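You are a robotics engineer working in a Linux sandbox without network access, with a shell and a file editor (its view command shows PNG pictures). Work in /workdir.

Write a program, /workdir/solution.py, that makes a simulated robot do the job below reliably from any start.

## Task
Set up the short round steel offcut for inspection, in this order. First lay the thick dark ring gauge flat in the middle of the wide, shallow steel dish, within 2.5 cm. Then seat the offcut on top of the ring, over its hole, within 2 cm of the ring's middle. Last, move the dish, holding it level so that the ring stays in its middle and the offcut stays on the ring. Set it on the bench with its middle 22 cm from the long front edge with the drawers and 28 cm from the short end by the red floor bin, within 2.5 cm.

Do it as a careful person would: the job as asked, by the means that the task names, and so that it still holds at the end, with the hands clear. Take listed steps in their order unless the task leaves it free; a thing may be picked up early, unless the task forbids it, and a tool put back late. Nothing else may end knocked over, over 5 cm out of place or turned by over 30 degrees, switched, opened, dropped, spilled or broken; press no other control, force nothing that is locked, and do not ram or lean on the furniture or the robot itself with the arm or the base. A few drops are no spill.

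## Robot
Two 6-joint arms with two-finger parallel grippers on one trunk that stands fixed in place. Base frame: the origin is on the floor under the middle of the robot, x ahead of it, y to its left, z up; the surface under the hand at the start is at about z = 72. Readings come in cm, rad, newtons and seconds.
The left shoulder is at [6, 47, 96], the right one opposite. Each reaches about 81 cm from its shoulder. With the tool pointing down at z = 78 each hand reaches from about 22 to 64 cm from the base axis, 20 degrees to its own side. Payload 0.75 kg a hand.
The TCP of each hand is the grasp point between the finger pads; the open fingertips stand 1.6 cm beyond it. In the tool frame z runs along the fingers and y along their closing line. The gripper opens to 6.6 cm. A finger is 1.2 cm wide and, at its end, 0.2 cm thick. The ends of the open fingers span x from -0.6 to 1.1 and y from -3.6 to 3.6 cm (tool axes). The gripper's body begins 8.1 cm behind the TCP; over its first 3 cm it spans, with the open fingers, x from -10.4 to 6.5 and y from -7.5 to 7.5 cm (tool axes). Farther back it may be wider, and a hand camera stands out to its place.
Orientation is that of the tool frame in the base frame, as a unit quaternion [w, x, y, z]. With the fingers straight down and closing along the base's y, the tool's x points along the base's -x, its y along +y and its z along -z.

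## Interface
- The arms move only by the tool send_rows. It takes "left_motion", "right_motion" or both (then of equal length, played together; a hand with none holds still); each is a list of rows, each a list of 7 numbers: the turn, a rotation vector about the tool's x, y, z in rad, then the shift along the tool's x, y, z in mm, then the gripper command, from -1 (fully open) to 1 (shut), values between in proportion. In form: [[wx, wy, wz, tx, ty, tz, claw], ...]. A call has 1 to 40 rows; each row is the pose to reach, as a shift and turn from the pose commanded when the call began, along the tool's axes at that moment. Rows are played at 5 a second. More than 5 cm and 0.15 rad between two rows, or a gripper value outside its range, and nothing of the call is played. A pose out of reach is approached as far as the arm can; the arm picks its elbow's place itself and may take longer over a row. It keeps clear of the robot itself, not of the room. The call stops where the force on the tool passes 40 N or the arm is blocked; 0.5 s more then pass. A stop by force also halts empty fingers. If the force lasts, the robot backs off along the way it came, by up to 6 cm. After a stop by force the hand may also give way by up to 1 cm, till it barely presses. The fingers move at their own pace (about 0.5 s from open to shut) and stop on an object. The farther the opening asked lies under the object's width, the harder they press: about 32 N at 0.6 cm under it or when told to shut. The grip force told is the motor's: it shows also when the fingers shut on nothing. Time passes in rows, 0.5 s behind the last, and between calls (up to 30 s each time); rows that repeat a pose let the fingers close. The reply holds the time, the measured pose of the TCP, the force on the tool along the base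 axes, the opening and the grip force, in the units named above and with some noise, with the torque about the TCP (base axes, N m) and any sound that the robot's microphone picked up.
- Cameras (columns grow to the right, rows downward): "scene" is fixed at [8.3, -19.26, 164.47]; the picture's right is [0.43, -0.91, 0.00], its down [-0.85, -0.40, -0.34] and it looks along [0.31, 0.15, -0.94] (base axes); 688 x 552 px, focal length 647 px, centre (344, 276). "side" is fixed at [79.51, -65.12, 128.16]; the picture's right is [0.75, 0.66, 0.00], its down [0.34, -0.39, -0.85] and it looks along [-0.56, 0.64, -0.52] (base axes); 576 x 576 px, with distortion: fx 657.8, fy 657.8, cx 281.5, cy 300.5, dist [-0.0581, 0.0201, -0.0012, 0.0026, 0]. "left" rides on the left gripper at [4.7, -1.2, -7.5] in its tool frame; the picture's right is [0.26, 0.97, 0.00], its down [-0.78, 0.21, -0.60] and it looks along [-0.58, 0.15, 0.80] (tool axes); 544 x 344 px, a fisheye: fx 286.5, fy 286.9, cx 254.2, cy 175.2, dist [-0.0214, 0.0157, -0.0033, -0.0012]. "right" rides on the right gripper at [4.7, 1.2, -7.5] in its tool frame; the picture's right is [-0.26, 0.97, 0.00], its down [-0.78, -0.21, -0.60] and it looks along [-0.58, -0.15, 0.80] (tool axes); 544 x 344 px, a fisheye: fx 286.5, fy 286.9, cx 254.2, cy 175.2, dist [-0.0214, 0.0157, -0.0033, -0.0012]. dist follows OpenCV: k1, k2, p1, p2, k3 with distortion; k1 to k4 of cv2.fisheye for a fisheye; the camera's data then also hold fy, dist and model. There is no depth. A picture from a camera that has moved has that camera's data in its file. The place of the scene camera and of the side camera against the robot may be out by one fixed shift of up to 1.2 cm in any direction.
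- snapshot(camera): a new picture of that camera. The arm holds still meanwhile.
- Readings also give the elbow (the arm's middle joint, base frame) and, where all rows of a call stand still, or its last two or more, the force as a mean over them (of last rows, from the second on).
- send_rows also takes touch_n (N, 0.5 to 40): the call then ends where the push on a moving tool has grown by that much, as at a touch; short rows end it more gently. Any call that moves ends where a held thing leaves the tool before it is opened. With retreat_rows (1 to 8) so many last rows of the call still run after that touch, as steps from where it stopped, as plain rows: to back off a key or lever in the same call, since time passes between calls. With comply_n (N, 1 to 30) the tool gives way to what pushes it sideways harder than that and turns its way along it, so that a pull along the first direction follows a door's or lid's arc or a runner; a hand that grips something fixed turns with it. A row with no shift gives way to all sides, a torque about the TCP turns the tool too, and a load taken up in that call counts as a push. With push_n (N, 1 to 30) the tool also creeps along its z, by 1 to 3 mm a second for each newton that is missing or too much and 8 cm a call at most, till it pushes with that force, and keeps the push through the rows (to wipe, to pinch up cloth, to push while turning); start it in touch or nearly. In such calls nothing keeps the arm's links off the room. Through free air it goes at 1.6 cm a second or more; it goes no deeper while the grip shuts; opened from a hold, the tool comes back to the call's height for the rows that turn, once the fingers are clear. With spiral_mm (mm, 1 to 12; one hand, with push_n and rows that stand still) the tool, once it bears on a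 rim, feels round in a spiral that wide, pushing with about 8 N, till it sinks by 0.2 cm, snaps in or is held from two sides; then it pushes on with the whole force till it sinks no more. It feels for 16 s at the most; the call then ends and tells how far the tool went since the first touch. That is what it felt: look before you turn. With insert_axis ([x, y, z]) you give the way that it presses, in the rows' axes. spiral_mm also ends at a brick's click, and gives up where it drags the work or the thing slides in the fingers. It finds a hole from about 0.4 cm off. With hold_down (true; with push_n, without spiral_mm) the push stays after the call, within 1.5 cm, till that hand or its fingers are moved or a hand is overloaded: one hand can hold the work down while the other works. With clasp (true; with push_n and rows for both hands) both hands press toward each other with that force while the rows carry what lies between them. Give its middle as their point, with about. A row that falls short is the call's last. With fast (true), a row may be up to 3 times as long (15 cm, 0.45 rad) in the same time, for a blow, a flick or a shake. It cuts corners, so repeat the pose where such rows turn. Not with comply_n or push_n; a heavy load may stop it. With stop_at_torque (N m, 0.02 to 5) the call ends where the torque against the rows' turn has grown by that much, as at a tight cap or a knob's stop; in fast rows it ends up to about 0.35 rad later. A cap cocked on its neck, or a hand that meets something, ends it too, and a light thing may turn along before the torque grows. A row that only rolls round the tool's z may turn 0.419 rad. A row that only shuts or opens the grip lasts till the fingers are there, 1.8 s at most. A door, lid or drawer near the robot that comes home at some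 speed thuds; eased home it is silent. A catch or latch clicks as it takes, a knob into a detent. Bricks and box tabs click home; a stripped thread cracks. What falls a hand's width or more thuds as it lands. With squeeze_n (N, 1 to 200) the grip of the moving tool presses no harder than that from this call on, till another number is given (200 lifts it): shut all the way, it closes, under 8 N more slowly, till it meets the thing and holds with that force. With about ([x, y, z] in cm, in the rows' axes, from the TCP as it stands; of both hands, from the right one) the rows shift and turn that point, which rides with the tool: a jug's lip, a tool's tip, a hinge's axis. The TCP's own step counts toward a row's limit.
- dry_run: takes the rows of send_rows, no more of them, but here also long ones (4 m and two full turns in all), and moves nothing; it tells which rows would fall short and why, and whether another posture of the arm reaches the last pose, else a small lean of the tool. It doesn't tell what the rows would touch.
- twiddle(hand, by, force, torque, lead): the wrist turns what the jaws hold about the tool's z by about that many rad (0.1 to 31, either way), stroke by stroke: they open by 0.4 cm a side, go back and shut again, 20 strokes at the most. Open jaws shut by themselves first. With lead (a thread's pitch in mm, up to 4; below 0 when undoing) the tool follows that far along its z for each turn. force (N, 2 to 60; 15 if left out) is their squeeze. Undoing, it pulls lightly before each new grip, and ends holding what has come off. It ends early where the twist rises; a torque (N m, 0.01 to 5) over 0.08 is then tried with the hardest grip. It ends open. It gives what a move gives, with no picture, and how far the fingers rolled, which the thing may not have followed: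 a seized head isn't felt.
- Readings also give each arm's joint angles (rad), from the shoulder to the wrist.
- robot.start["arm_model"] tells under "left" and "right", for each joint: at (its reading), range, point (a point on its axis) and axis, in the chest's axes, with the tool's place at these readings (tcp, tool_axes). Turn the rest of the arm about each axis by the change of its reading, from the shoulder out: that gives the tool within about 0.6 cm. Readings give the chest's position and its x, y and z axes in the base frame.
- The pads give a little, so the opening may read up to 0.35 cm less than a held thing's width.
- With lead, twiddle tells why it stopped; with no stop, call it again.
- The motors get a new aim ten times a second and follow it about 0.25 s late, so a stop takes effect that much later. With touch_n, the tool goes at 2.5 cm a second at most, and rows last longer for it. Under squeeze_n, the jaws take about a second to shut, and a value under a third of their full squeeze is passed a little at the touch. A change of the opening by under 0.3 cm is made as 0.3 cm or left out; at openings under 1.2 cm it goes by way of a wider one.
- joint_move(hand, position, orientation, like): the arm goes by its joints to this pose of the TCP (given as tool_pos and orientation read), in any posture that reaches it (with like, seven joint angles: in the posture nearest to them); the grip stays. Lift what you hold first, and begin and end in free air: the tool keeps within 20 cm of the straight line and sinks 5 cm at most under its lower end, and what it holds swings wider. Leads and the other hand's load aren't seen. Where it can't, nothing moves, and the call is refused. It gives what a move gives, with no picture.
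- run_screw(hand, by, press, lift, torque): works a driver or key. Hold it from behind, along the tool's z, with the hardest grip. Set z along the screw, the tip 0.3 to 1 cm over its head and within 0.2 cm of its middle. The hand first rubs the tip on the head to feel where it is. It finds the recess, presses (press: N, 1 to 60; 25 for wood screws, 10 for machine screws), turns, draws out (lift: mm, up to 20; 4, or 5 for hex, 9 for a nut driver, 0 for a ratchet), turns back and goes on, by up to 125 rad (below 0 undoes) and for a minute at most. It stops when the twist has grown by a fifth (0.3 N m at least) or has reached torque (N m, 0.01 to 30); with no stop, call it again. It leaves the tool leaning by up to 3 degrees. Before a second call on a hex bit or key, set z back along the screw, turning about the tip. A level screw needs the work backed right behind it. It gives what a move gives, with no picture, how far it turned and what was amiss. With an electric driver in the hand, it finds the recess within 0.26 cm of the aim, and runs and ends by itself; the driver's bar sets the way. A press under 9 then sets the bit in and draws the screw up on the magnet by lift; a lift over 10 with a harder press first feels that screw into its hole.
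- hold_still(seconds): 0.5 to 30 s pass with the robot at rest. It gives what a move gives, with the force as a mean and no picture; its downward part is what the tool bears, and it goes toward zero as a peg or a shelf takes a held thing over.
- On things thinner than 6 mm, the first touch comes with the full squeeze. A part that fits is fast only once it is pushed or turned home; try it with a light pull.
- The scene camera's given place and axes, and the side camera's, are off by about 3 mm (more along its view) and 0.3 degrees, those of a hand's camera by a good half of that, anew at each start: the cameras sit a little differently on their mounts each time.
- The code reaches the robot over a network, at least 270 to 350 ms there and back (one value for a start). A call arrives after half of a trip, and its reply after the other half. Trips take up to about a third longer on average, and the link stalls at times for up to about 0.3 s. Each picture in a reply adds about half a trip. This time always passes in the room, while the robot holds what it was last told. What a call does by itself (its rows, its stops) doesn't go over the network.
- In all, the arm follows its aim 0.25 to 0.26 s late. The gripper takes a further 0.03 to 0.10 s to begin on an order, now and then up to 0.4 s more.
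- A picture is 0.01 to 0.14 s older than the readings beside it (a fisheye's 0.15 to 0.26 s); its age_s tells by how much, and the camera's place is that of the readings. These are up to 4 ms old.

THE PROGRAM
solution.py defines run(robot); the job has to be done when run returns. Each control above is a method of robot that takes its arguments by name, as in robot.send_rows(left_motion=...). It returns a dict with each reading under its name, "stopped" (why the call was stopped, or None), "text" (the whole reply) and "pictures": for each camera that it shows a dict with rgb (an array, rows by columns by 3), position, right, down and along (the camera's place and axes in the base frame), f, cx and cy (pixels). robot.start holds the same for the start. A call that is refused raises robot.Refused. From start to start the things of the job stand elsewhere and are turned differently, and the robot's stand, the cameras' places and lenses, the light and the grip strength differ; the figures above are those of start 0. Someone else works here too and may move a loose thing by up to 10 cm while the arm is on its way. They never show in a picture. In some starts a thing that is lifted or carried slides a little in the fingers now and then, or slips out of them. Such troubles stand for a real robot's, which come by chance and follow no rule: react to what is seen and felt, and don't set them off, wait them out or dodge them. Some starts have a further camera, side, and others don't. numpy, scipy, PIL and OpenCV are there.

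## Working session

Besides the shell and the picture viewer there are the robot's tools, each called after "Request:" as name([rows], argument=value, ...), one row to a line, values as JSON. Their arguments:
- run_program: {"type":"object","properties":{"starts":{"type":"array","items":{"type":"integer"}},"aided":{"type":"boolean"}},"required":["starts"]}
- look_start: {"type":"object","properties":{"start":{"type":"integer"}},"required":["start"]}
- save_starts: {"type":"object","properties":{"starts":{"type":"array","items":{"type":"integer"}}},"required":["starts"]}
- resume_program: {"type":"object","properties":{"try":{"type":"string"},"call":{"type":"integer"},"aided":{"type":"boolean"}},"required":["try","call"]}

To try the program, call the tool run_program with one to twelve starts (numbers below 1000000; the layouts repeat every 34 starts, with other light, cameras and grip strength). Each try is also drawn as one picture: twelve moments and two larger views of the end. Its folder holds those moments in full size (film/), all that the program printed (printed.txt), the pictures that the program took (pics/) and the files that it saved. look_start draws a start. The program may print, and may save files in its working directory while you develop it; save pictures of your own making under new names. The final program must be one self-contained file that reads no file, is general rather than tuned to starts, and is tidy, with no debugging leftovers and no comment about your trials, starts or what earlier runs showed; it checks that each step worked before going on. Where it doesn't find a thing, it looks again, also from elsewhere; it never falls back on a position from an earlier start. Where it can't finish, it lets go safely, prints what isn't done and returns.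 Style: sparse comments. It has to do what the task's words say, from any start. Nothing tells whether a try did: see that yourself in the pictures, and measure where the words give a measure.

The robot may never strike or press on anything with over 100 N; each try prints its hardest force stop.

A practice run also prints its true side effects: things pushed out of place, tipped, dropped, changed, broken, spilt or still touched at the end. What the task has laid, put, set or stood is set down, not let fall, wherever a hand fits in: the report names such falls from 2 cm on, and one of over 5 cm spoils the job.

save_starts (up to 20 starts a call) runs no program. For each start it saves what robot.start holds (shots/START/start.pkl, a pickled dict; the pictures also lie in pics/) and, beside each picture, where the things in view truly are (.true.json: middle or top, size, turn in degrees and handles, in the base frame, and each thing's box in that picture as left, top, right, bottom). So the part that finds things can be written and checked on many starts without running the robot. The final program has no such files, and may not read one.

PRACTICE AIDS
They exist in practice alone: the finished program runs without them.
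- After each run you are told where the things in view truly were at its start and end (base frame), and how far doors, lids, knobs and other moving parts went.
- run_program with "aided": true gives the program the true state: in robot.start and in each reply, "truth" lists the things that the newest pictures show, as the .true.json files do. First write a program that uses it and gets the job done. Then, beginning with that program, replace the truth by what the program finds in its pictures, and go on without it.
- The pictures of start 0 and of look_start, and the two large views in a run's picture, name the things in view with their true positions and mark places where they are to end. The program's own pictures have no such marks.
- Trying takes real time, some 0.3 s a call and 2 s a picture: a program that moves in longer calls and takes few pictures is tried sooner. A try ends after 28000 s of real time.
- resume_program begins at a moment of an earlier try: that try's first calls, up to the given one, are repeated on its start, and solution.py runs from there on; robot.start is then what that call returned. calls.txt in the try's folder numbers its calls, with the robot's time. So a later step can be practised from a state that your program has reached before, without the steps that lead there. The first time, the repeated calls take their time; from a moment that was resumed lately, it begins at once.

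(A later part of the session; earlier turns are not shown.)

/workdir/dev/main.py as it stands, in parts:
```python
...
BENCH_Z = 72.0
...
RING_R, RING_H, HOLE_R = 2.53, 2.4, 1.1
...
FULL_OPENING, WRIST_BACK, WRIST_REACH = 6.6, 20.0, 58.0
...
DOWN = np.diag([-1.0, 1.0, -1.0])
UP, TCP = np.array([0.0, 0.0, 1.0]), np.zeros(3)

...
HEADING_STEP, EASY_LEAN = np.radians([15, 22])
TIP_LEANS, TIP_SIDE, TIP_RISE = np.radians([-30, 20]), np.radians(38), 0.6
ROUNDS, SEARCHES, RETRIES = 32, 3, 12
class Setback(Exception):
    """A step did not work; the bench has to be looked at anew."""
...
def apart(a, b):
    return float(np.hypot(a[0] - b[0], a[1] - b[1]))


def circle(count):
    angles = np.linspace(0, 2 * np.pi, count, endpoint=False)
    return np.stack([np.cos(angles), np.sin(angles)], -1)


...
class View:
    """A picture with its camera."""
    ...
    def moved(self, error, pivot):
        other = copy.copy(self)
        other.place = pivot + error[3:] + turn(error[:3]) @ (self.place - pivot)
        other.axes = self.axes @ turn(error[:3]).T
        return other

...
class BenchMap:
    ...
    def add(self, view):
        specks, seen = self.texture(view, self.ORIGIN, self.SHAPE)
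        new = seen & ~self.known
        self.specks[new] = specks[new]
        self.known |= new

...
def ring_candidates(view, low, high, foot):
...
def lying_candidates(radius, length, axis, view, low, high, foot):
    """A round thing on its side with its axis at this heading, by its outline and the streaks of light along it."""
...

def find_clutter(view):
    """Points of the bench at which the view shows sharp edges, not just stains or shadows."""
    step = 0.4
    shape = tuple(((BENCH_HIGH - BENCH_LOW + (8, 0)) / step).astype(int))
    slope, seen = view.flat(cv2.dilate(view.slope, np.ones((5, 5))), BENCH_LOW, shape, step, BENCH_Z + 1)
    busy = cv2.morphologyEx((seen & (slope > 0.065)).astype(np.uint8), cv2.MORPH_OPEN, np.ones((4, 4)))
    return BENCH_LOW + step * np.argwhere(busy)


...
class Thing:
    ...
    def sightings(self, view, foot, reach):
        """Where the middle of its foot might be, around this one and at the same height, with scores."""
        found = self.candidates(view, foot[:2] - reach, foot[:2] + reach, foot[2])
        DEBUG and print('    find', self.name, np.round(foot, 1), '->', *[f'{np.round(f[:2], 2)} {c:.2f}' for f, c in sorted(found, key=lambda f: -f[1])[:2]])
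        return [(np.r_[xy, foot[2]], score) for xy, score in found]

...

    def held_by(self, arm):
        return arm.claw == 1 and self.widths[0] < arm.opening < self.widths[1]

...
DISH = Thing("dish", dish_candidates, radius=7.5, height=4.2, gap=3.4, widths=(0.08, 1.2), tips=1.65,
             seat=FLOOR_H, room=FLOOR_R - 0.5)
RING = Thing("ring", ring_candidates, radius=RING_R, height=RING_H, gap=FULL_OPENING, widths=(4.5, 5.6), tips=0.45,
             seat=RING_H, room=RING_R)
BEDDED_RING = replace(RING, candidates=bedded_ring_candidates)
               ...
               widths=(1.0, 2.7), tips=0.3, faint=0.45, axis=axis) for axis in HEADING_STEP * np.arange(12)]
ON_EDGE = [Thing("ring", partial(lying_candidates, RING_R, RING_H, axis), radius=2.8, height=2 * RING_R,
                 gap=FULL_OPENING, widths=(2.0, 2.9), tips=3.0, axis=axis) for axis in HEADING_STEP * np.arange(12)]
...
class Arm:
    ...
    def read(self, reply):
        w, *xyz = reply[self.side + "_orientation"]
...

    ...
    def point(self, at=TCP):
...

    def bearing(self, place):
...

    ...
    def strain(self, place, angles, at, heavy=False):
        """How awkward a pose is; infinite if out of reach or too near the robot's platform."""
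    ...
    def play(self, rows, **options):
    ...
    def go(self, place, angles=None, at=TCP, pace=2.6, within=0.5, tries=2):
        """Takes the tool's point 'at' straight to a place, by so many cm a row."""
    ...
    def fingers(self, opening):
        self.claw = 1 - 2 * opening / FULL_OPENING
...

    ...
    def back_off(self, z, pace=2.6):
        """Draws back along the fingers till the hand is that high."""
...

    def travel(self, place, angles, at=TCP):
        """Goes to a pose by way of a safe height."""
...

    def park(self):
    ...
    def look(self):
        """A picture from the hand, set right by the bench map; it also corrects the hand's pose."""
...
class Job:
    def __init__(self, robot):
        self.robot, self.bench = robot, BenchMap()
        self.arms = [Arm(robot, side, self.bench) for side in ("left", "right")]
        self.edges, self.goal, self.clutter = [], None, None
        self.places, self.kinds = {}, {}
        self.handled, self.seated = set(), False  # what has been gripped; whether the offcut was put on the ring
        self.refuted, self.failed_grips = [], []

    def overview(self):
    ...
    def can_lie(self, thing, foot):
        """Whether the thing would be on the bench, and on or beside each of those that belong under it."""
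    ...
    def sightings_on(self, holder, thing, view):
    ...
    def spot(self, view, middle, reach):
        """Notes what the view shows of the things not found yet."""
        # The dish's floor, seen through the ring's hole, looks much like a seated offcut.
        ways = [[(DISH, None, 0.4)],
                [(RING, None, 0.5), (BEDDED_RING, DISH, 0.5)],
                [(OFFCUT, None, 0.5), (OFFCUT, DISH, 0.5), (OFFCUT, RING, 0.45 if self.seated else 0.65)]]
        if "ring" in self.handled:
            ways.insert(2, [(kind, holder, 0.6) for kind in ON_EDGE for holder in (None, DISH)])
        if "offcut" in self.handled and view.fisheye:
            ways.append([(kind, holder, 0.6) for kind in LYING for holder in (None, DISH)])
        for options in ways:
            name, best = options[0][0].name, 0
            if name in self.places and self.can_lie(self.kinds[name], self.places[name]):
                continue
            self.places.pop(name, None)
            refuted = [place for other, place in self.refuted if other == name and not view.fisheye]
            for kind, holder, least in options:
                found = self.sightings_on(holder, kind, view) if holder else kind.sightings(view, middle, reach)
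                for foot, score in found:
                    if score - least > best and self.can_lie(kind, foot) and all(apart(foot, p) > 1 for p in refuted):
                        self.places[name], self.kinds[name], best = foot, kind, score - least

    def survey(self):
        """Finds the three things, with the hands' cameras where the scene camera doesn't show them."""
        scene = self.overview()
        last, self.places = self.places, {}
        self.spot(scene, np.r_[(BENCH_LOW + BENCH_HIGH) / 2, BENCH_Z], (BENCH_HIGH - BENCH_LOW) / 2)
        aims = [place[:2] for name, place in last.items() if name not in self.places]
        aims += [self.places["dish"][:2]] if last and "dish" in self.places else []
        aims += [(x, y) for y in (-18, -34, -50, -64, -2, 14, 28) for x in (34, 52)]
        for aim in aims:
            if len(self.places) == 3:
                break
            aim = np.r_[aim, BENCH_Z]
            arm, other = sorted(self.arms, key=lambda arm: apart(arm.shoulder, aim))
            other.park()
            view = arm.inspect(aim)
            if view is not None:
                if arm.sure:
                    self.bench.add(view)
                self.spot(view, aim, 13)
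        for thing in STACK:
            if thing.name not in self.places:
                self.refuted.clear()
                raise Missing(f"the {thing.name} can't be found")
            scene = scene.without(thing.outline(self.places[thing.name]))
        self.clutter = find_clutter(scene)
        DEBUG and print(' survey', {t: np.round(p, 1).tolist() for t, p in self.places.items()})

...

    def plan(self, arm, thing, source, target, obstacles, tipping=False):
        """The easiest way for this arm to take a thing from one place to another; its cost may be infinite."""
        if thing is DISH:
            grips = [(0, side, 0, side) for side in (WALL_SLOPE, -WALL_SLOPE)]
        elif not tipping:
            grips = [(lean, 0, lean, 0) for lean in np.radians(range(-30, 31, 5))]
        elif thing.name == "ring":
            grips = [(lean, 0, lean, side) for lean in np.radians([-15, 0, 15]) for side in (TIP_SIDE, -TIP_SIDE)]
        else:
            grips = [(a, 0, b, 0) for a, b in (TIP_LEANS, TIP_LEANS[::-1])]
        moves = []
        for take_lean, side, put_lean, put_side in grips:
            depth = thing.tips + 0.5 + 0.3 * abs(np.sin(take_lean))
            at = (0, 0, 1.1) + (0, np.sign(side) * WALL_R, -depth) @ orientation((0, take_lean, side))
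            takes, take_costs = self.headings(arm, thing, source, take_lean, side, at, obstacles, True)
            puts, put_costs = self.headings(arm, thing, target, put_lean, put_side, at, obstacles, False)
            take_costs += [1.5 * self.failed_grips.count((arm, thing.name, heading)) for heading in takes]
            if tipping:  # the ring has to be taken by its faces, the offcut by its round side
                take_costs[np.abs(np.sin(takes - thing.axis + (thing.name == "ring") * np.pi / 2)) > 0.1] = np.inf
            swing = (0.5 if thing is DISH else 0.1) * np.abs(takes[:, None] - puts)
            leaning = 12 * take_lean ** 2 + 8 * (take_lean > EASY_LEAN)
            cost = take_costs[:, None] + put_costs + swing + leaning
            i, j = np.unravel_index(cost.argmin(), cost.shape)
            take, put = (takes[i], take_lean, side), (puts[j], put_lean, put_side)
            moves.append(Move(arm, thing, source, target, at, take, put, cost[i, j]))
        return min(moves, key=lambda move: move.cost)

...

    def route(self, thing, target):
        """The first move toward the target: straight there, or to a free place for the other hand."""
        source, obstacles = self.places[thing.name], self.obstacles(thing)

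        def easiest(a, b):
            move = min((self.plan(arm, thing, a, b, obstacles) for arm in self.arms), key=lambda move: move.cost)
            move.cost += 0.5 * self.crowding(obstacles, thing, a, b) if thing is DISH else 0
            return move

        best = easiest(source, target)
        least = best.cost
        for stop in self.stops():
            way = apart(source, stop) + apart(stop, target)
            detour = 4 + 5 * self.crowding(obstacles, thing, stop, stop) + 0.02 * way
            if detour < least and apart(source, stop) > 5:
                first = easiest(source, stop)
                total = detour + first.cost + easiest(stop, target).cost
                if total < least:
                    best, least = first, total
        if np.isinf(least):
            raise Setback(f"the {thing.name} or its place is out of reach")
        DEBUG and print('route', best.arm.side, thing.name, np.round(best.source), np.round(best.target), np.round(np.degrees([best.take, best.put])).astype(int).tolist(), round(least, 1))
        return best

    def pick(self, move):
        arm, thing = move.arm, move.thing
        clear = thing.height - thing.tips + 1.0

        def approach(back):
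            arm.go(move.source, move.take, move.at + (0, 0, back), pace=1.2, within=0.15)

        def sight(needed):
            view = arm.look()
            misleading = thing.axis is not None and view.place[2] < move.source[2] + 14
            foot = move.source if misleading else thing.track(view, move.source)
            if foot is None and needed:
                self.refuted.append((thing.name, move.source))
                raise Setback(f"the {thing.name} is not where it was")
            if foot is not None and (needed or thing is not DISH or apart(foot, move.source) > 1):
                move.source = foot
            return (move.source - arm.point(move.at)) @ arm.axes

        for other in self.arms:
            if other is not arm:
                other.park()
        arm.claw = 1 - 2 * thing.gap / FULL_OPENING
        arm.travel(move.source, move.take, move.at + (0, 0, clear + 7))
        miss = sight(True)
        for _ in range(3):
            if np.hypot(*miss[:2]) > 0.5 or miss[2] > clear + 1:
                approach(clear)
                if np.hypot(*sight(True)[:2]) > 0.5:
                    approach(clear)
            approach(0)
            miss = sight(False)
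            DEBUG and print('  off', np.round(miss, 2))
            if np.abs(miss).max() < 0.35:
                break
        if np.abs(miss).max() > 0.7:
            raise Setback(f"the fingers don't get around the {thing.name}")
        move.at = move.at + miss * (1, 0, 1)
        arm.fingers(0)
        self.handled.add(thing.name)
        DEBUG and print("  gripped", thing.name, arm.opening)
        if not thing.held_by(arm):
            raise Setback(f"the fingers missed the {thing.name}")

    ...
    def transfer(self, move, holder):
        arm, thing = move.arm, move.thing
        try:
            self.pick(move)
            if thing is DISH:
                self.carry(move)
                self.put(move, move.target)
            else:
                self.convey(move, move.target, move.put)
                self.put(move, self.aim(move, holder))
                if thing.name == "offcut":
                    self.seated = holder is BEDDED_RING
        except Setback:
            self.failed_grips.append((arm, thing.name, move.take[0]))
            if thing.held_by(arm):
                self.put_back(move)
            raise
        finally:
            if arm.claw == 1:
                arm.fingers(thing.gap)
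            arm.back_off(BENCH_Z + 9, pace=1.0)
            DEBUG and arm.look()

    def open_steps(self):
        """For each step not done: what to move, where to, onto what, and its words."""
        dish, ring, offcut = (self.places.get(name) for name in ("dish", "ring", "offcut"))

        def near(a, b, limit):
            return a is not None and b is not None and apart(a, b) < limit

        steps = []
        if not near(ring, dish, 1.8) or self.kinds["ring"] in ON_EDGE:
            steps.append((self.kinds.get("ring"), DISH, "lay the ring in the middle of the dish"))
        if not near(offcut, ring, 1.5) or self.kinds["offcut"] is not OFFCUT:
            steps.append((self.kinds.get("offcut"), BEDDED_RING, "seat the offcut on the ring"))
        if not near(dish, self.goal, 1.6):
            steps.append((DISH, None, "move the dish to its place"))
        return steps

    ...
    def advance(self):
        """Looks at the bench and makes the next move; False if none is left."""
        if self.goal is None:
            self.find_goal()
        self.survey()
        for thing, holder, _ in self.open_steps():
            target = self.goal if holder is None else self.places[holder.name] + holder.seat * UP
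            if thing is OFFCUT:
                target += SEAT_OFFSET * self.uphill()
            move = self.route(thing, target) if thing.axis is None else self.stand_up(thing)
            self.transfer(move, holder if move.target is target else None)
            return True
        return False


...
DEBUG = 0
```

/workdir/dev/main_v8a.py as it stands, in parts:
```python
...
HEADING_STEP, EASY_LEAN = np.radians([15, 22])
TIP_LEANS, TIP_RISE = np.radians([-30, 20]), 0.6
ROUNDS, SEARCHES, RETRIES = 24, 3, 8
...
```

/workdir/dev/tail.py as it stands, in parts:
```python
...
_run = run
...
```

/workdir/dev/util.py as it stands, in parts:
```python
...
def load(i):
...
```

```bash
cd /workdir/dev; cp main.py main_v8face.py; python3 - <<'E'
a=open('main_v8a.py').read(); s=open('main.py').read()
def between(t,x,y): i=t.index(x); return t[i:t.index(y,i)]
def rep(x,y):
    global s
    assert s.count(x)==1,(x,s.count(x)); s=s.replace(x,y)
rep(between(s,'    def plan(','    def route('),between(a,'    def plan(','    def route('))
rep("TIP_LEANS, TIP_SIDE, TIP_RISE = np.radians([-30, 20]), np.radians(38), 0.6","TIP_LEANS, TIP_RISE = np.radians([-30, 20]), 0.6")
rep("UP, TCP = np.array([0.0, 0.0, 1.0]), np.zeros(3)","UP, TCP, FINGERTIP = np.array([0.0, 0.0, 1.0]), np.zeros(3), np.array([0.0, 0.0, 1.6])")
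rep(between(s,'ON_EDGE = [','STACK = '),'''TILTED = [replace(RING, candidates=partial(tilted_ring_candidates, axis), height=2 * RING_R, axis=axis)
          for axis in HEADING_STEP * np.arange(24)]
BESIDE_DISH = replace(DISH, seat=0.0, room=16.0)
''')
rep('def find_clutter(view):','''def tilted_ring_candidates(axis, view, low, high, foot):
    """The ring on its edge or leaning, facing this way from the wall of the dish that stands amid the area."""
    dish, way = np.r_[(low + high) / 2, foot], level(axis)
    out, tilt = (-4.75, np.radians(40)) if foot > BENCH_Z else (9.8, np.radians(55))
    middle = dish + out * way + 2.6 * UP
    upright = view.moved(np.r_[tilt * np.cross(way, UP), 0, 0, 0], middle)
    leaning = ring_candidates(upright, middle[:2] - 0.8, middle[:2] + 0.8, middle[2] - RING_H / 2)
    on_edge = lying_candidates(RING_R, RING_H, axis, view, low, high, foot)
    return [(xy, score) for xy, score in leaning + on_edge if out * (xy - dish[:2]) @ way[:2] > 0]


def find_clutter(view):''')
rep('def circle(count):','''def level(heading):
    return np.array([np.cos(heading), np.sin(heading), 0.0])


def circle(count):''')
rep('''        self.handled, self.seated = set(), False  # what has been gripped; whether the offcut was put on the ring
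''','''        self.upset, self.seated = set(), False  # what may have tipped over; whether the offcut was put on the ring
''')
rep('''        if "ring" in self.handled:
            ways.insert(2, [(kind, holder, 0.6) for kind in ON_EDGE for holder in (None, DISH)])
        if "offcut" in self.handled and view.fisheye:
''','''        if "ring" in self.upset and not view.fisheye:
            ways[1] += [(kind, holder, 0.5) for kind in TILTED for holder in (DISH, BESIDE_DISH)]
        if "offcut" in self.upset and view.fisheye:
''')
rep("self.handled.add(thing.name)","self.upset.add(thing.name)")
rep('''                    self.seated = holder is BEDDED_RING
''','''                    self.seated = holder is BEDDED_RING
                self.upset.discard("ring")
''')
rep('self.kinds["ring"] in ON_EDGE','self.kinds["ring"] in TILTED')
rep('''    def open_steps(self):''','''    def topple(self, ring):
        """Strokes the shut fingers across the top of the tilted ring, so that it lies down."""
        foot, way = self.places["ring"], level(ring.axis)
        start, end = foot - 3.5 * way + 4.75 * UP, foot + 3.5 * way + 3.9 * UP
        poses = [(arm, (arm.bearing(foot), lean, 0)) for arm in self.arms for lean in (0, 0.2, -0.2, 0.4, -0.4)]
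        costs = [max(arm.strain(p, angles, FINGERTIP) for p in (start, end)) + angles[1] ** 2 for arm, angles in poses]
        if np.isinf(min(costs)):
            raise Setback("the ring is out of reach")
        arm, angles = poses[np.argmin(costs)]
        DEBUG and print('route', arm.side, 'topple', np.round(foot, 1), round(np.degrees(ring.axis)), np.round(np.degrees(angles)))
        self.refuted.append(("ring", foot))
        self.make_room(arm)
        arm.claw = 1
        arm.travel(start + 5 * UP, angles, FINGERTIP)
        arm.look()
        arm.go(start, angles, FINGERTIP, pace=1.0, within=0.2)
        arm.go(end, angles, FINGERTIP, pace=0.5, tries=1)
        DEBUG and arm.look()
        arm.back_off(BENCH_Z + 12, pace=1.0)
        arm.fingers(FULL_OPENING)

    def open_steps(self):''')
rep('''        for other in self.arms:
            if other is not arm:
                other.park()
        arm.claw''','''        self.make_room(arm)
        arm.claw''')
rep('''    def pick(self, move):''','''    def make_room(self, arm):
        self.arms[1 - self.arms.index(arm)].park()

    def pick(self, move):''')
rep('''            arm, other = sorted(self.arms, key=lambda arm: apart(arm.shoulder, aim))
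            other.park()
''','''            arm = min(self.arms, key=lambda arm: apart(arm.shoulder, aim))
            self.make_room(arm)
''')
rep('''        for thing, holder, _ in self.open_steps():
''','''        for thing, holder, _ in self.open_steps():
            if thing in TILTED:
                self.topple(thing)
                return True
''')
open('main.py','w').write(s)
E
cat > tilteval2.py <<'E'
import pickle,numpy as np,main as M,time,sys
from multiprocessing import Pool
D=pickle.load(open('/tmp/tilt.pkl','rb'))
def one(r):
    v=M.View(r['pic']); t0=time.time()
    J=M.Job.__new__(M.Job); J.places={'dish':r['dish']}; J.edges=[]
    out=[]
    for kind in M.TILTED:
        for h in (M.DISH,M.BESIDE_DISH):
            out+=[(round(float(s),2),round(np.degrees(kind.axis)),round(M.apart(f,r['c']),1),float(f[2])) for f,s in J.sightings_on(h,kind,v) if J.can_lie(kind,f)]
    out.sort(reverse=True)
    flat=max([s for k,z in ((M.RING,72),(M.BEDDED_RING,73.45)) for f,s in k.sightings(v,np.r_[r['c'][:2],z],2) if J.can_lie(k,f)],default=0)
    d=r['c']-r['dish']
    return '%s:%d t%d ax%d d%.1f@%d flat %.2f | %s far %s  %.0fs'%(r['run'][2:3]+r['run'][9:],r['n'],r['tilt'],(r['yaw']+90)%180,np.hypot(*d[:2]),np.degrees(np.arctan2(d[1],d[0]))%360,flat,out[:2],[e[0] for e in out if e[2]>1.5][:1],time.time()-t0)
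D.sort(key=lambda r:-abs(np.sin(np.radians(r['tilt']))).round(1))
with Pool(2) as p:
    for l in p.imap(one,D): print(l)
E
time python3 tilteval2.py
```

```text
180:37 t90 ax98 d2.3@127 flat 0.46 | [(0.67, 285, 0.2, 73.45), (0.64, 270, 0.3, 73.45)] far [0.53]  8s
241:28 t90 ax126 d9.9@60 flat 0.44 | [(0.6, 120, 0.1, 72.0), (0.58, 135, 0.2, 72.0)] far [0.38]  9s
241:43 t90 ax118 d10.0@55 flat 0.41 | [(0.66, 120, 0.2, 72.0), (0.53, 120, 0.9, 72.0)] far [0.32]  9s
246:36 t90 ax136 d11.4@148 flat 0.44 | [(0.76, 135, 0.1, 72.0), (0.61, 135, 2.1, 72.0)] far [0.61]  9s
250:27 t90 ax101 d11.8@112 flat 0.36 | [(0.71, 105, 0.3, 72.0), (0.65, 105, 0.9, 72.0)] far [0.41]  8s
250:77 t90 ax106 d9.5@96 flat 0.44 | [(0.81, 105, 0.2, 72.0), (0.66, 105, 0.8, 72.0)] far [0.39]  8s
250:92 t95 ax105 d8.6@98 flat 0.46 | [(0.63, 105, 0.2, 72.0), (0.52, 105, 1.3, 72.0)] far [0.44]  9s
250:136 t98 ax107 d8.5@101 flat 0.45 | [(0.65, 105, 0.1, 72.0), (0.5, 105, 1.5, 72.0)] far [0.41]  8s
250:150 t99 ax107 d8.5@100 flat 0.48 | [(0.58, 105, 0.2, 72.0), (0.5, 105, 0.7, 72.0)] far [0.49]  9s
250:236 t99 ax108 d8.3@101 flat 0.49 | [(0.6, 105, 0.1, 72.0), (0.52, 120, 0.3, 72.0)] far [0.49]  9s
256:39 t90 ax140 d3.6@82 flat 0.31 | [(0.72, 315, 0.2, 73.45), (0.59, 315, 1.3, 73.45)] far [0.32]  8s
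282:29 t59 ax169 d9.8@104 flat 0.50 | [(0.59, 105, 0.2, 72.0), (0.47, 105, 0.8, 72.0)] far [0.42]  9s
256:165 t52 ax86 d9.8@106 flat 0.49 | [(0.53, 105, 0.2, 72.0), (0.46, 45, 0.9, 72.0)] far [0.44]  8s
246:120 t136 ax177 d4.9@109 flat 0.54 | [(0.51, 285, 0.2, 73.45), (0.49, 225, 0.4, 73.45)] far [0.37]  8s
241:164 t145 ax171 d4.6@307 flat 0.68 | [(0.73, 135, 0.2, 73.45), (0.7, 120, 0.2, 73.45)] far [0.48]  8s
246:196 t145 ax175 d4.3@113 flat 0.62 | [(0.59, 300, 0.2, 73.45), (0.57, 15, 0.6, 73.45)] far [0.33]  8s
0200:3 t0 ax174 d32.2@71 flat 0.74 | [(0.31, 90, 34.5, 73.45), (0.3, 285, 44.9, 72.0)] far [0.31]  8s
0202:3 t0 ax61 d21.0@41 flat 0.78 | [(0.35, 135, 25.4, 73.45), (0.33, 150, 25.1, 73.45)] far [0.35]  8s
0204:3 t0 ax166 d41.5@70 flat 0.81 | [(0.36, 165, 43.5, 73.45), (0.33, 180, 43.4, 73.45)] far [0.36]  8s
0209:3 t0 ax18 d15.4@76 flat 0.97 | [(0.44, 120, 0.6, 72.0), (0.43, 165, 0.1, 72.0)] far [0.3]  8s
0210:3 t0 ax29 d25.7@110 flat 0.94 | [(0.31, 270, 33.9, 72.0), (0.31, 90, 30.7, 72.0)] far [0.31]  9s
0210:76 t0 ax9 d15.7@111 flat 0.96 | [(0.52, 180, 0.6, 72.0), (0.52, 165, 0.7, 72.0)] far [0.34]  9s
0210:235 t0 ax6 d3.5@45 flat 0.79 | [(0.51, 210, 0.4, 73.45), (0.49, 285, 0.4, 73.45)] far [0.36]  8s
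117:3 t0 ax78 d20.5@124 flat 0.80 | [(0.38, 0, 28.6, 72.0), (0.35, 15, 30.0, 72.0)] far [0.38]  9s
117:47 t0 ax61 d2.6@278 flat 0.66 | [(0.4, 150, 1.5, 73.45), (0.4, 60, 7.4, 72.0)] far [0.4]  9s
1210:3 t0 ax29 d25.7@110 flat 0.94 | [(0.31, 270, 33.9, 72.0), (0.31, 90, 30.7, 72.0)] far [0.31]  9s
1210:48 t0 ax168 d3.3@160 flat 0.68 | [(0.48, 15, 0.7, 73.45), (0.47, 270, 0.7, 73.45)] far [0.43]  9s
146:3 t0 ax0 d16.4@117 flat 0.96 | [(0.56, 165, 0.7, 72.0), (0.44, 150, 0.7, 72.0)] far [0.39]  9s
146:45 t0 ax151 d2.5@236 flat 0.58 | [(0.55, 30, 1.0, 73.45), (0.53, 15, 1.0, 73.45)] far [0.43]  9s
150:3 t0 ax93 d30.1@120 flat 0.85 | [(0.39, 240, 25.1, 73.45), (0.39, 0, 31.8, 73.45)] far [0.39]  9s
150:43 t0 ax106 d3.0@356 flat 0.39 | [(0.5, 210, 0.7, 73.45), (0.5, 135, 0.8, 73.45)] far [0.4]  9s
152:3 t0 ax11 d36.8@112 flat 0.87 | [(0.49, 270, 44.7, 72.0), (0.47, 270, 44.2, 72.0)] far [0.49]  10s
152:45 t0 ax147 d2.4@187 flat 0.81 | [(0.55, 45, 0.5, 73.45), (0.54, 60, 0.6, 73.45)] far [0.5]  9s
171:3 t0 ax94 d23.9@40 flat 0.79 | [(0.32, 75, 24.1, 72.0), (0.29, 255, 36.4, 72.0)] far [0.32]  9s
171:115 t0 ax109 d14.5@52 flat 0.96 | [(0.47, 345, 0.5, 72.0), (0.47, 330, 1.7, 72.0)] far [0.47]  9s
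171:130 t0 ax103 d13.5@51 flat 0.95 | [(0.54, 0, 1.6, 72.0), (0.53, 330, 1.6, 72.0)] far [0.54]  10s
180:3 t0 ax0 d16.4@117 flat 0.87 | [(0.57, 135, 0.7, 72.0), (0.56, 150, 0.8, 72.0)] far [0.4]  9s
182:3 t0 ax35 d25.8@100 flat 0.75 | [(0.39, 165, 28.0, 73.45), (0.38, 150, 28.1, 73.45)] far [0.39]  9s
182:56 t0 ax63 d3.1@322 flat 0.55 | [(0.52, 150, 1.5, 73.45), (0.52, 135, 1.4, 73.45)] far [0.42]  9s
217:3 t0 ax78 d20.5@124 flat 0.80 | [(0.38, 0, 28.6, 72.0), (0.35, 15, 30.0, 72.0)] far [0.38]  10s
217:28 t0 ax61 d10.1@122 flat 0.83 | [(0.48, 90, 0.2, 72.0), (0.45, 105, 0.2, 72.0)] far [0.39]  10s
217:49 t180 ax111 d14.8@122 flat 0.89 | [(0.44, 120, 0.4, 72.0), (0.41, 195, 0.5, 72.0)] far [0.39]  10s
217:73 t0 ax147 d12.9@119 flat 0.88 | [(0.43, 135, 0.5, 72.0), (0.43, 120, 0.6, 72.0)] far [0.4]  9s
217:95 t0 ax179 d10.5@118 flat 0.89 | [(0.43, 135, 0.6, 72.0), (0.42, 120, 0.5, 72.0)] far [0.4]  10s
217:114 t0 ax119 d3.5@123 flat 0.74 | [(0.42, 315, 0.2, 73.45), (0.42, 0, 1.4, 73.45)] far [0.35]  9s
241:3 t0 ax91 d19.3@65 flat 0.74 | [(0.31, 165, 8.2, 72.0), (0.3, 120, 26.1, 72.0)] far [0.31]  9s
241:101 t180 ax44 d14.5@85 flat 0.91 | [(0.42, 135, 0.7, 72.0), (0.41, 15, 1.6, 72.0)] far [0.41]  9s
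241:125 t180 ax25 d3.4@81 flat 0.86 | [(0.59, 255, 0.7, 73.45), (0.55, 300, 0.7, 73.45)] far [0.51]  9s
241:142 t180 ax20 d3.4@76 flat 0.83 | [(0.53, 300, 0.5, 73.45), (0.51, 270, 0.5, 73.45)] far [0.41]  9s
241:187 t180 ax166 d2.9@290 flat 0.51 | [(0.53, 120, 0.6, 73.45), (0.51, 105, 0.7, 73.45)] far [0.36]  9s
241:204 t180 ax170 d2.7@270 flat 0.68 | [(0.55, 120, 0.7, 73.45), (0.53, 105, 0.7, 73.45)] far [0.44]  9s
241:259 t180 ax0 d3.4@190 flat 0.70 | [(0.51, 300, 0.7, 73.45), (0.5, 60, 0.8, 73.45)] far [0.44]  10s
246:3 t0 ax0 d16.4@117 flat 0.96 | [(0.56, 165, 0.7, 72.0), (0.43, 150, 0.7, 72.0)] far [0.39]  9s
246:83 t180 ax94 d13.5@107 flat 0.97 | [(0.59, 180, 0.7, 72.0), (0.55, 165, 0.7, 72.0)] far [0.49]  11s
246:98 t180 ax93 d13.6@110 flat 0.97 | [(0.59, 180, 0.7, 72.0), (0.53, 195, 0.7, 72.0)] far [0.51]  11s
246:281 t180 ax179 d3.4@118 flat 0.79 | [(0.56, 285, 0.6, 73.45), (0.53, 0, 1.9, 73.45)] far [0.53]  12s
246:304 t180 ax58 d10.4@104 flat 0.98 | [(0.64, 180, 0.7, 72.0), (0.59, 15, 0.7, 72.0)] far [0.56]  11s
250:3 t0 ax93 d30.1@120 flat 0.85 | [(0.39, 240, 25.1, 73.45), (0.39, 0, 31.8, 73.45)] far [0.39]  12s
256:3 t0 ax19 d18.3@55 flat 0.94 | [(0.37, 150, 9.4, 72.0), (0.32, 90, 9.7, 72.0)] far [0.37]  12s
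256:91 t0 ax73 d3.4@103 flat 0.86 | [(0.5, 300, 0.9, 73.45), (0.46, 285, 0.8, 73.45)] far [0.43]  12s
282:3 t0 ax35 d25.8@100 flat 0.75 | [(0.39, 165, 28.0, 73.45), (0.38, 150, 28.1, 73.45)] far [0.39]  11s
real	4m42.973s
user	8m36.359s
sys	0m41.565s
```

```bash
cd /workdir/dev; cat > lean_t.py <<'E'
import pickle,numpy as np,main as M
D=[r for r in pickle.load(open('/tmp/tilt.pkl','rb')) if 15<r['tilt']<75 or 105<r['tilt']<165]; UP=M.UP
for r in D:
    v=M.View(r['pic']); dish=r['dish']; d=r['c']-dish; inside=np.hypot(*d[:2])<7
    h=np.arctan2(d[1],d[0])+np.pi*inside; h=round(h/M.HEADING_STEP)*M.HEADING_STEP; way=M.level(h)
    print(r['run'],r['n'],r['tilt'],np.round(r['c']-dish,1))
    for z in ((75.7,76.05) if inside else (74.6,74.9)):
        row=[]
        for t in range(30,70,5):
            c=np.r_[(dish+(-4.75 if inside else 9.8)*way)[:2],z]
            lv=v.moved(np.r_[np.radians(t)*np.cross(way,UP),0,0,0],c)
            row.append('%d:%.2f'%(t,max([s for f,s in M.RING.sightings(lv,c-1.2*UP,0.8)],default=0)))
        print('  ',z,*row)
E
python3 lean_t.py
```

```text
032_start41 164 145 [ 2.8 -3.6  3.9]
   75.7 30:0.72 35:0.75 40:0.72 45:0.55 50:0.48 55:0.44 60:0.00 65:0.00
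   76.05 30:0.72 35:0.76 40:0.73 45:0.58 50:0.52 55:0.40 60:0.40 65:0.00
032_start46 120 136 [-1.6  4.6  4. ]
   75.7 30:0.40 35:0.37 40:0.50 45:0.54 50:0.47 55:0.00 60:0.00 65:0.00
   76.05 30:0.40 35:0.37 40:0.51 45:0.54 50:0.47 55:0.00 60:0.00 65:0.00
032_start46 196 145 [-1.7  4.   3.8]
   75.7 30:0.56 35:0.66 40:0.58 45:0.50 50:0.42 55:0.36 60:0.00 65:0.00
   76.05 30:0.56 35:0.67 40:0.59 45:0.51 50:0.42 55:0.37 60:0.00 65:0.00
032_start56 165 52 [-2.8  9.4  2.7]
   74.6 30:0.35 35:0.36 40:0.37 45:0.45 50:0.54 55:0.53 60:0.49 65:0.00
   74.9 30:0.36 35:0.36 40:0.29 45:0.45 50:0.56 55:0.54 60:0.50 65:0.00
032_start82 29 59 [-2.4  9.5  2.8]
   74.6 30:0.45 35:0.40 40:0.39 45:0.43 50:0.49 55:0.59 60:0.60 65:0.55
   74.9 30:0.46 35:0.42 40:0.41 45:0.43 50:0.49 55:0.59 60:0.61 65:0.55
```

```bash
cd /workdir/dev; python3 - <<'E'
s=open('main.py').read()
def between(t,x,y): i=t.index(x); return t[i:t.index(y,i)]
def rep(x,y):
    global s
    assert s.count(x)==1,(x,s.count(x)); s=s.replace(x,y)
rep(between(s,'def tilted_ring_candidates','def find_clutter'),'''def tilted_ring_candidates(axis, view, low, high, foot):
    """The ring on its edge or leaning, facing this way from the wall of the dish that stands amid the area."""
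    dish, way = np.r_[(low + high) / 2, foot], level(axis)
    out, tilts = (-4.75, (35, 45)) if foot > BENCH_Z else (9.8, (50, 60))
    middle = dish + out * way + 2.6 * UP
    found = lying_candidates(RING_R, RING_H, axis, view, low, high, foot)
    for tilt in np.radians(tilts):
        levelled = view.moved(np.r_[tilt * np.cross(way, UP), 0, 0, 0], middle)
        found += ring_candidates(levelled, middle[:2] - 0.8, middle[:2] + 0.8, middle[2] - RING_H / 2)
    return [(xy, score) for xy, score in found if out * (xy - dish[:2]) @ way[:2] > 0]


''')
rep('''            refuted = [place for other, place in self.refuted if other == name and not view.fisheye]
            for kind, holder, least in options:
''','''            for kind, holder, least in options:
                refuted = [place for other, place in self.refuted if other.like(kind) and not view.fisheye]
''')
rep("self.refuted.append((thing.name, move.source))","self.refuted.append((thing, move.source))")
rep('self.refuted.append(("ring", foot))',"self.refuted.append((ring, foot))")
rep('''    def held_by(self, arm):''','''    def like(self, other):
        return (self.name, self.height) == (other.name, other.height)

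    def held_by(self, arm):''')
rep("(kind, holder, 0.5) for kind in TILTED","(kind, holder, 0.48) for kind in TILTED")
open('main.py','w').write(s)
E
cat > exp_f.py <<'E'
def experiment(R):
    global SEARCHES
    import zlib
    seed = zlib.crc32(R.start['pictures']['scene']['rgb'].tobytes()); rnd = np.random.default_rng(seed)
    convey, steps, state, jobs = Job.convey, Job.open_steps, dict(n=0), []
    def convey2(self, move, place, angles):
        if move.thing.axis is not None or place is move.source or place[2] < 73: return convey(self, move, place, angles)
        arm, dish = move.arm, self.places['dish']; start = arm.point(move.at)
        a = np.arctan2(*(start - dish)[1::-1]) if apart(start, dish) > 9 else rnd.uniform(0, 6.28)
        out = np.array([np.cos(a), np.sin(a), 0]); d = rnd.uniform(*DROP); moving = rnd.random() < 0.6
        p = np.r_[(dish + (d + 2.4 * moving) * out)[:2], 74]
        room, DISH.__dict__['room'] = DISH.room, 0
        try: convey(self, move, p, angles)
        finally: DISH.__dict__['room'] = room
        if moving:
            step = -12 * out @ arm.axes
            try: arm.play([[0, 0, 0, *(k * step), 1 if k < 2 else -1] for k in range(1, 6)])
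            except Setback: pass
        arm.fingers(FULL_OPENING); state['n'] += 1
        arm.back_off(BENCH_Z + 10, pace=1.0); arm.look()
        print('drop %.1f' % d, 'moving' * moving, '-> dist %.1f z %.1f tilt %d' % (apart(R.T['gauge'][0], R.T['dish'][0]), R.T['gauge'][0][2], R.T['gauge'][1]))
        move.arm.claw = -1; state['dropped'] = True
        raise Dropped()
    class Dropped(Exception): pass
    def steps2(self):
        return [(self.kinds.get('ring'), DISH, 'lay')] if state['n'] < DROPS or self.kinds.get('ring') in TILTED else []
    Job.convey, Job.open_steps = convey2, steps2
    note = R.note
    def note2(o):
        for t in o.get('truth', []):
            if t['name'].endswith('gauge'): R.ring = t
        return note(o)
    R.note = note2; note2(R.start)
    adv = Job.advance; SEARCHES = 2
    def advance(self):
        jobs[:] = [self]
        if self.goal is None: self.overview(); self.goal = np.array([40.0, 9, 72])
        try: more = adv(self)
        except Dropped: return True
        print('moved', R.ring['centre'], R.ring['tilt'], 'dist %.1f' % apart(R.T['gauge'][0], R.T['dish'][0]))
        return more
    Job.advance = advance
    _run(R)
DROPS, DROP = 6, (5.5, 8.5)
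E
cat main.py tail.py exp_f.py > ../solution.py; python3 -c "import ast;ast.parse(open('../solution.py').read())"; python3 -c "import main"
```

```text
(no output)
```

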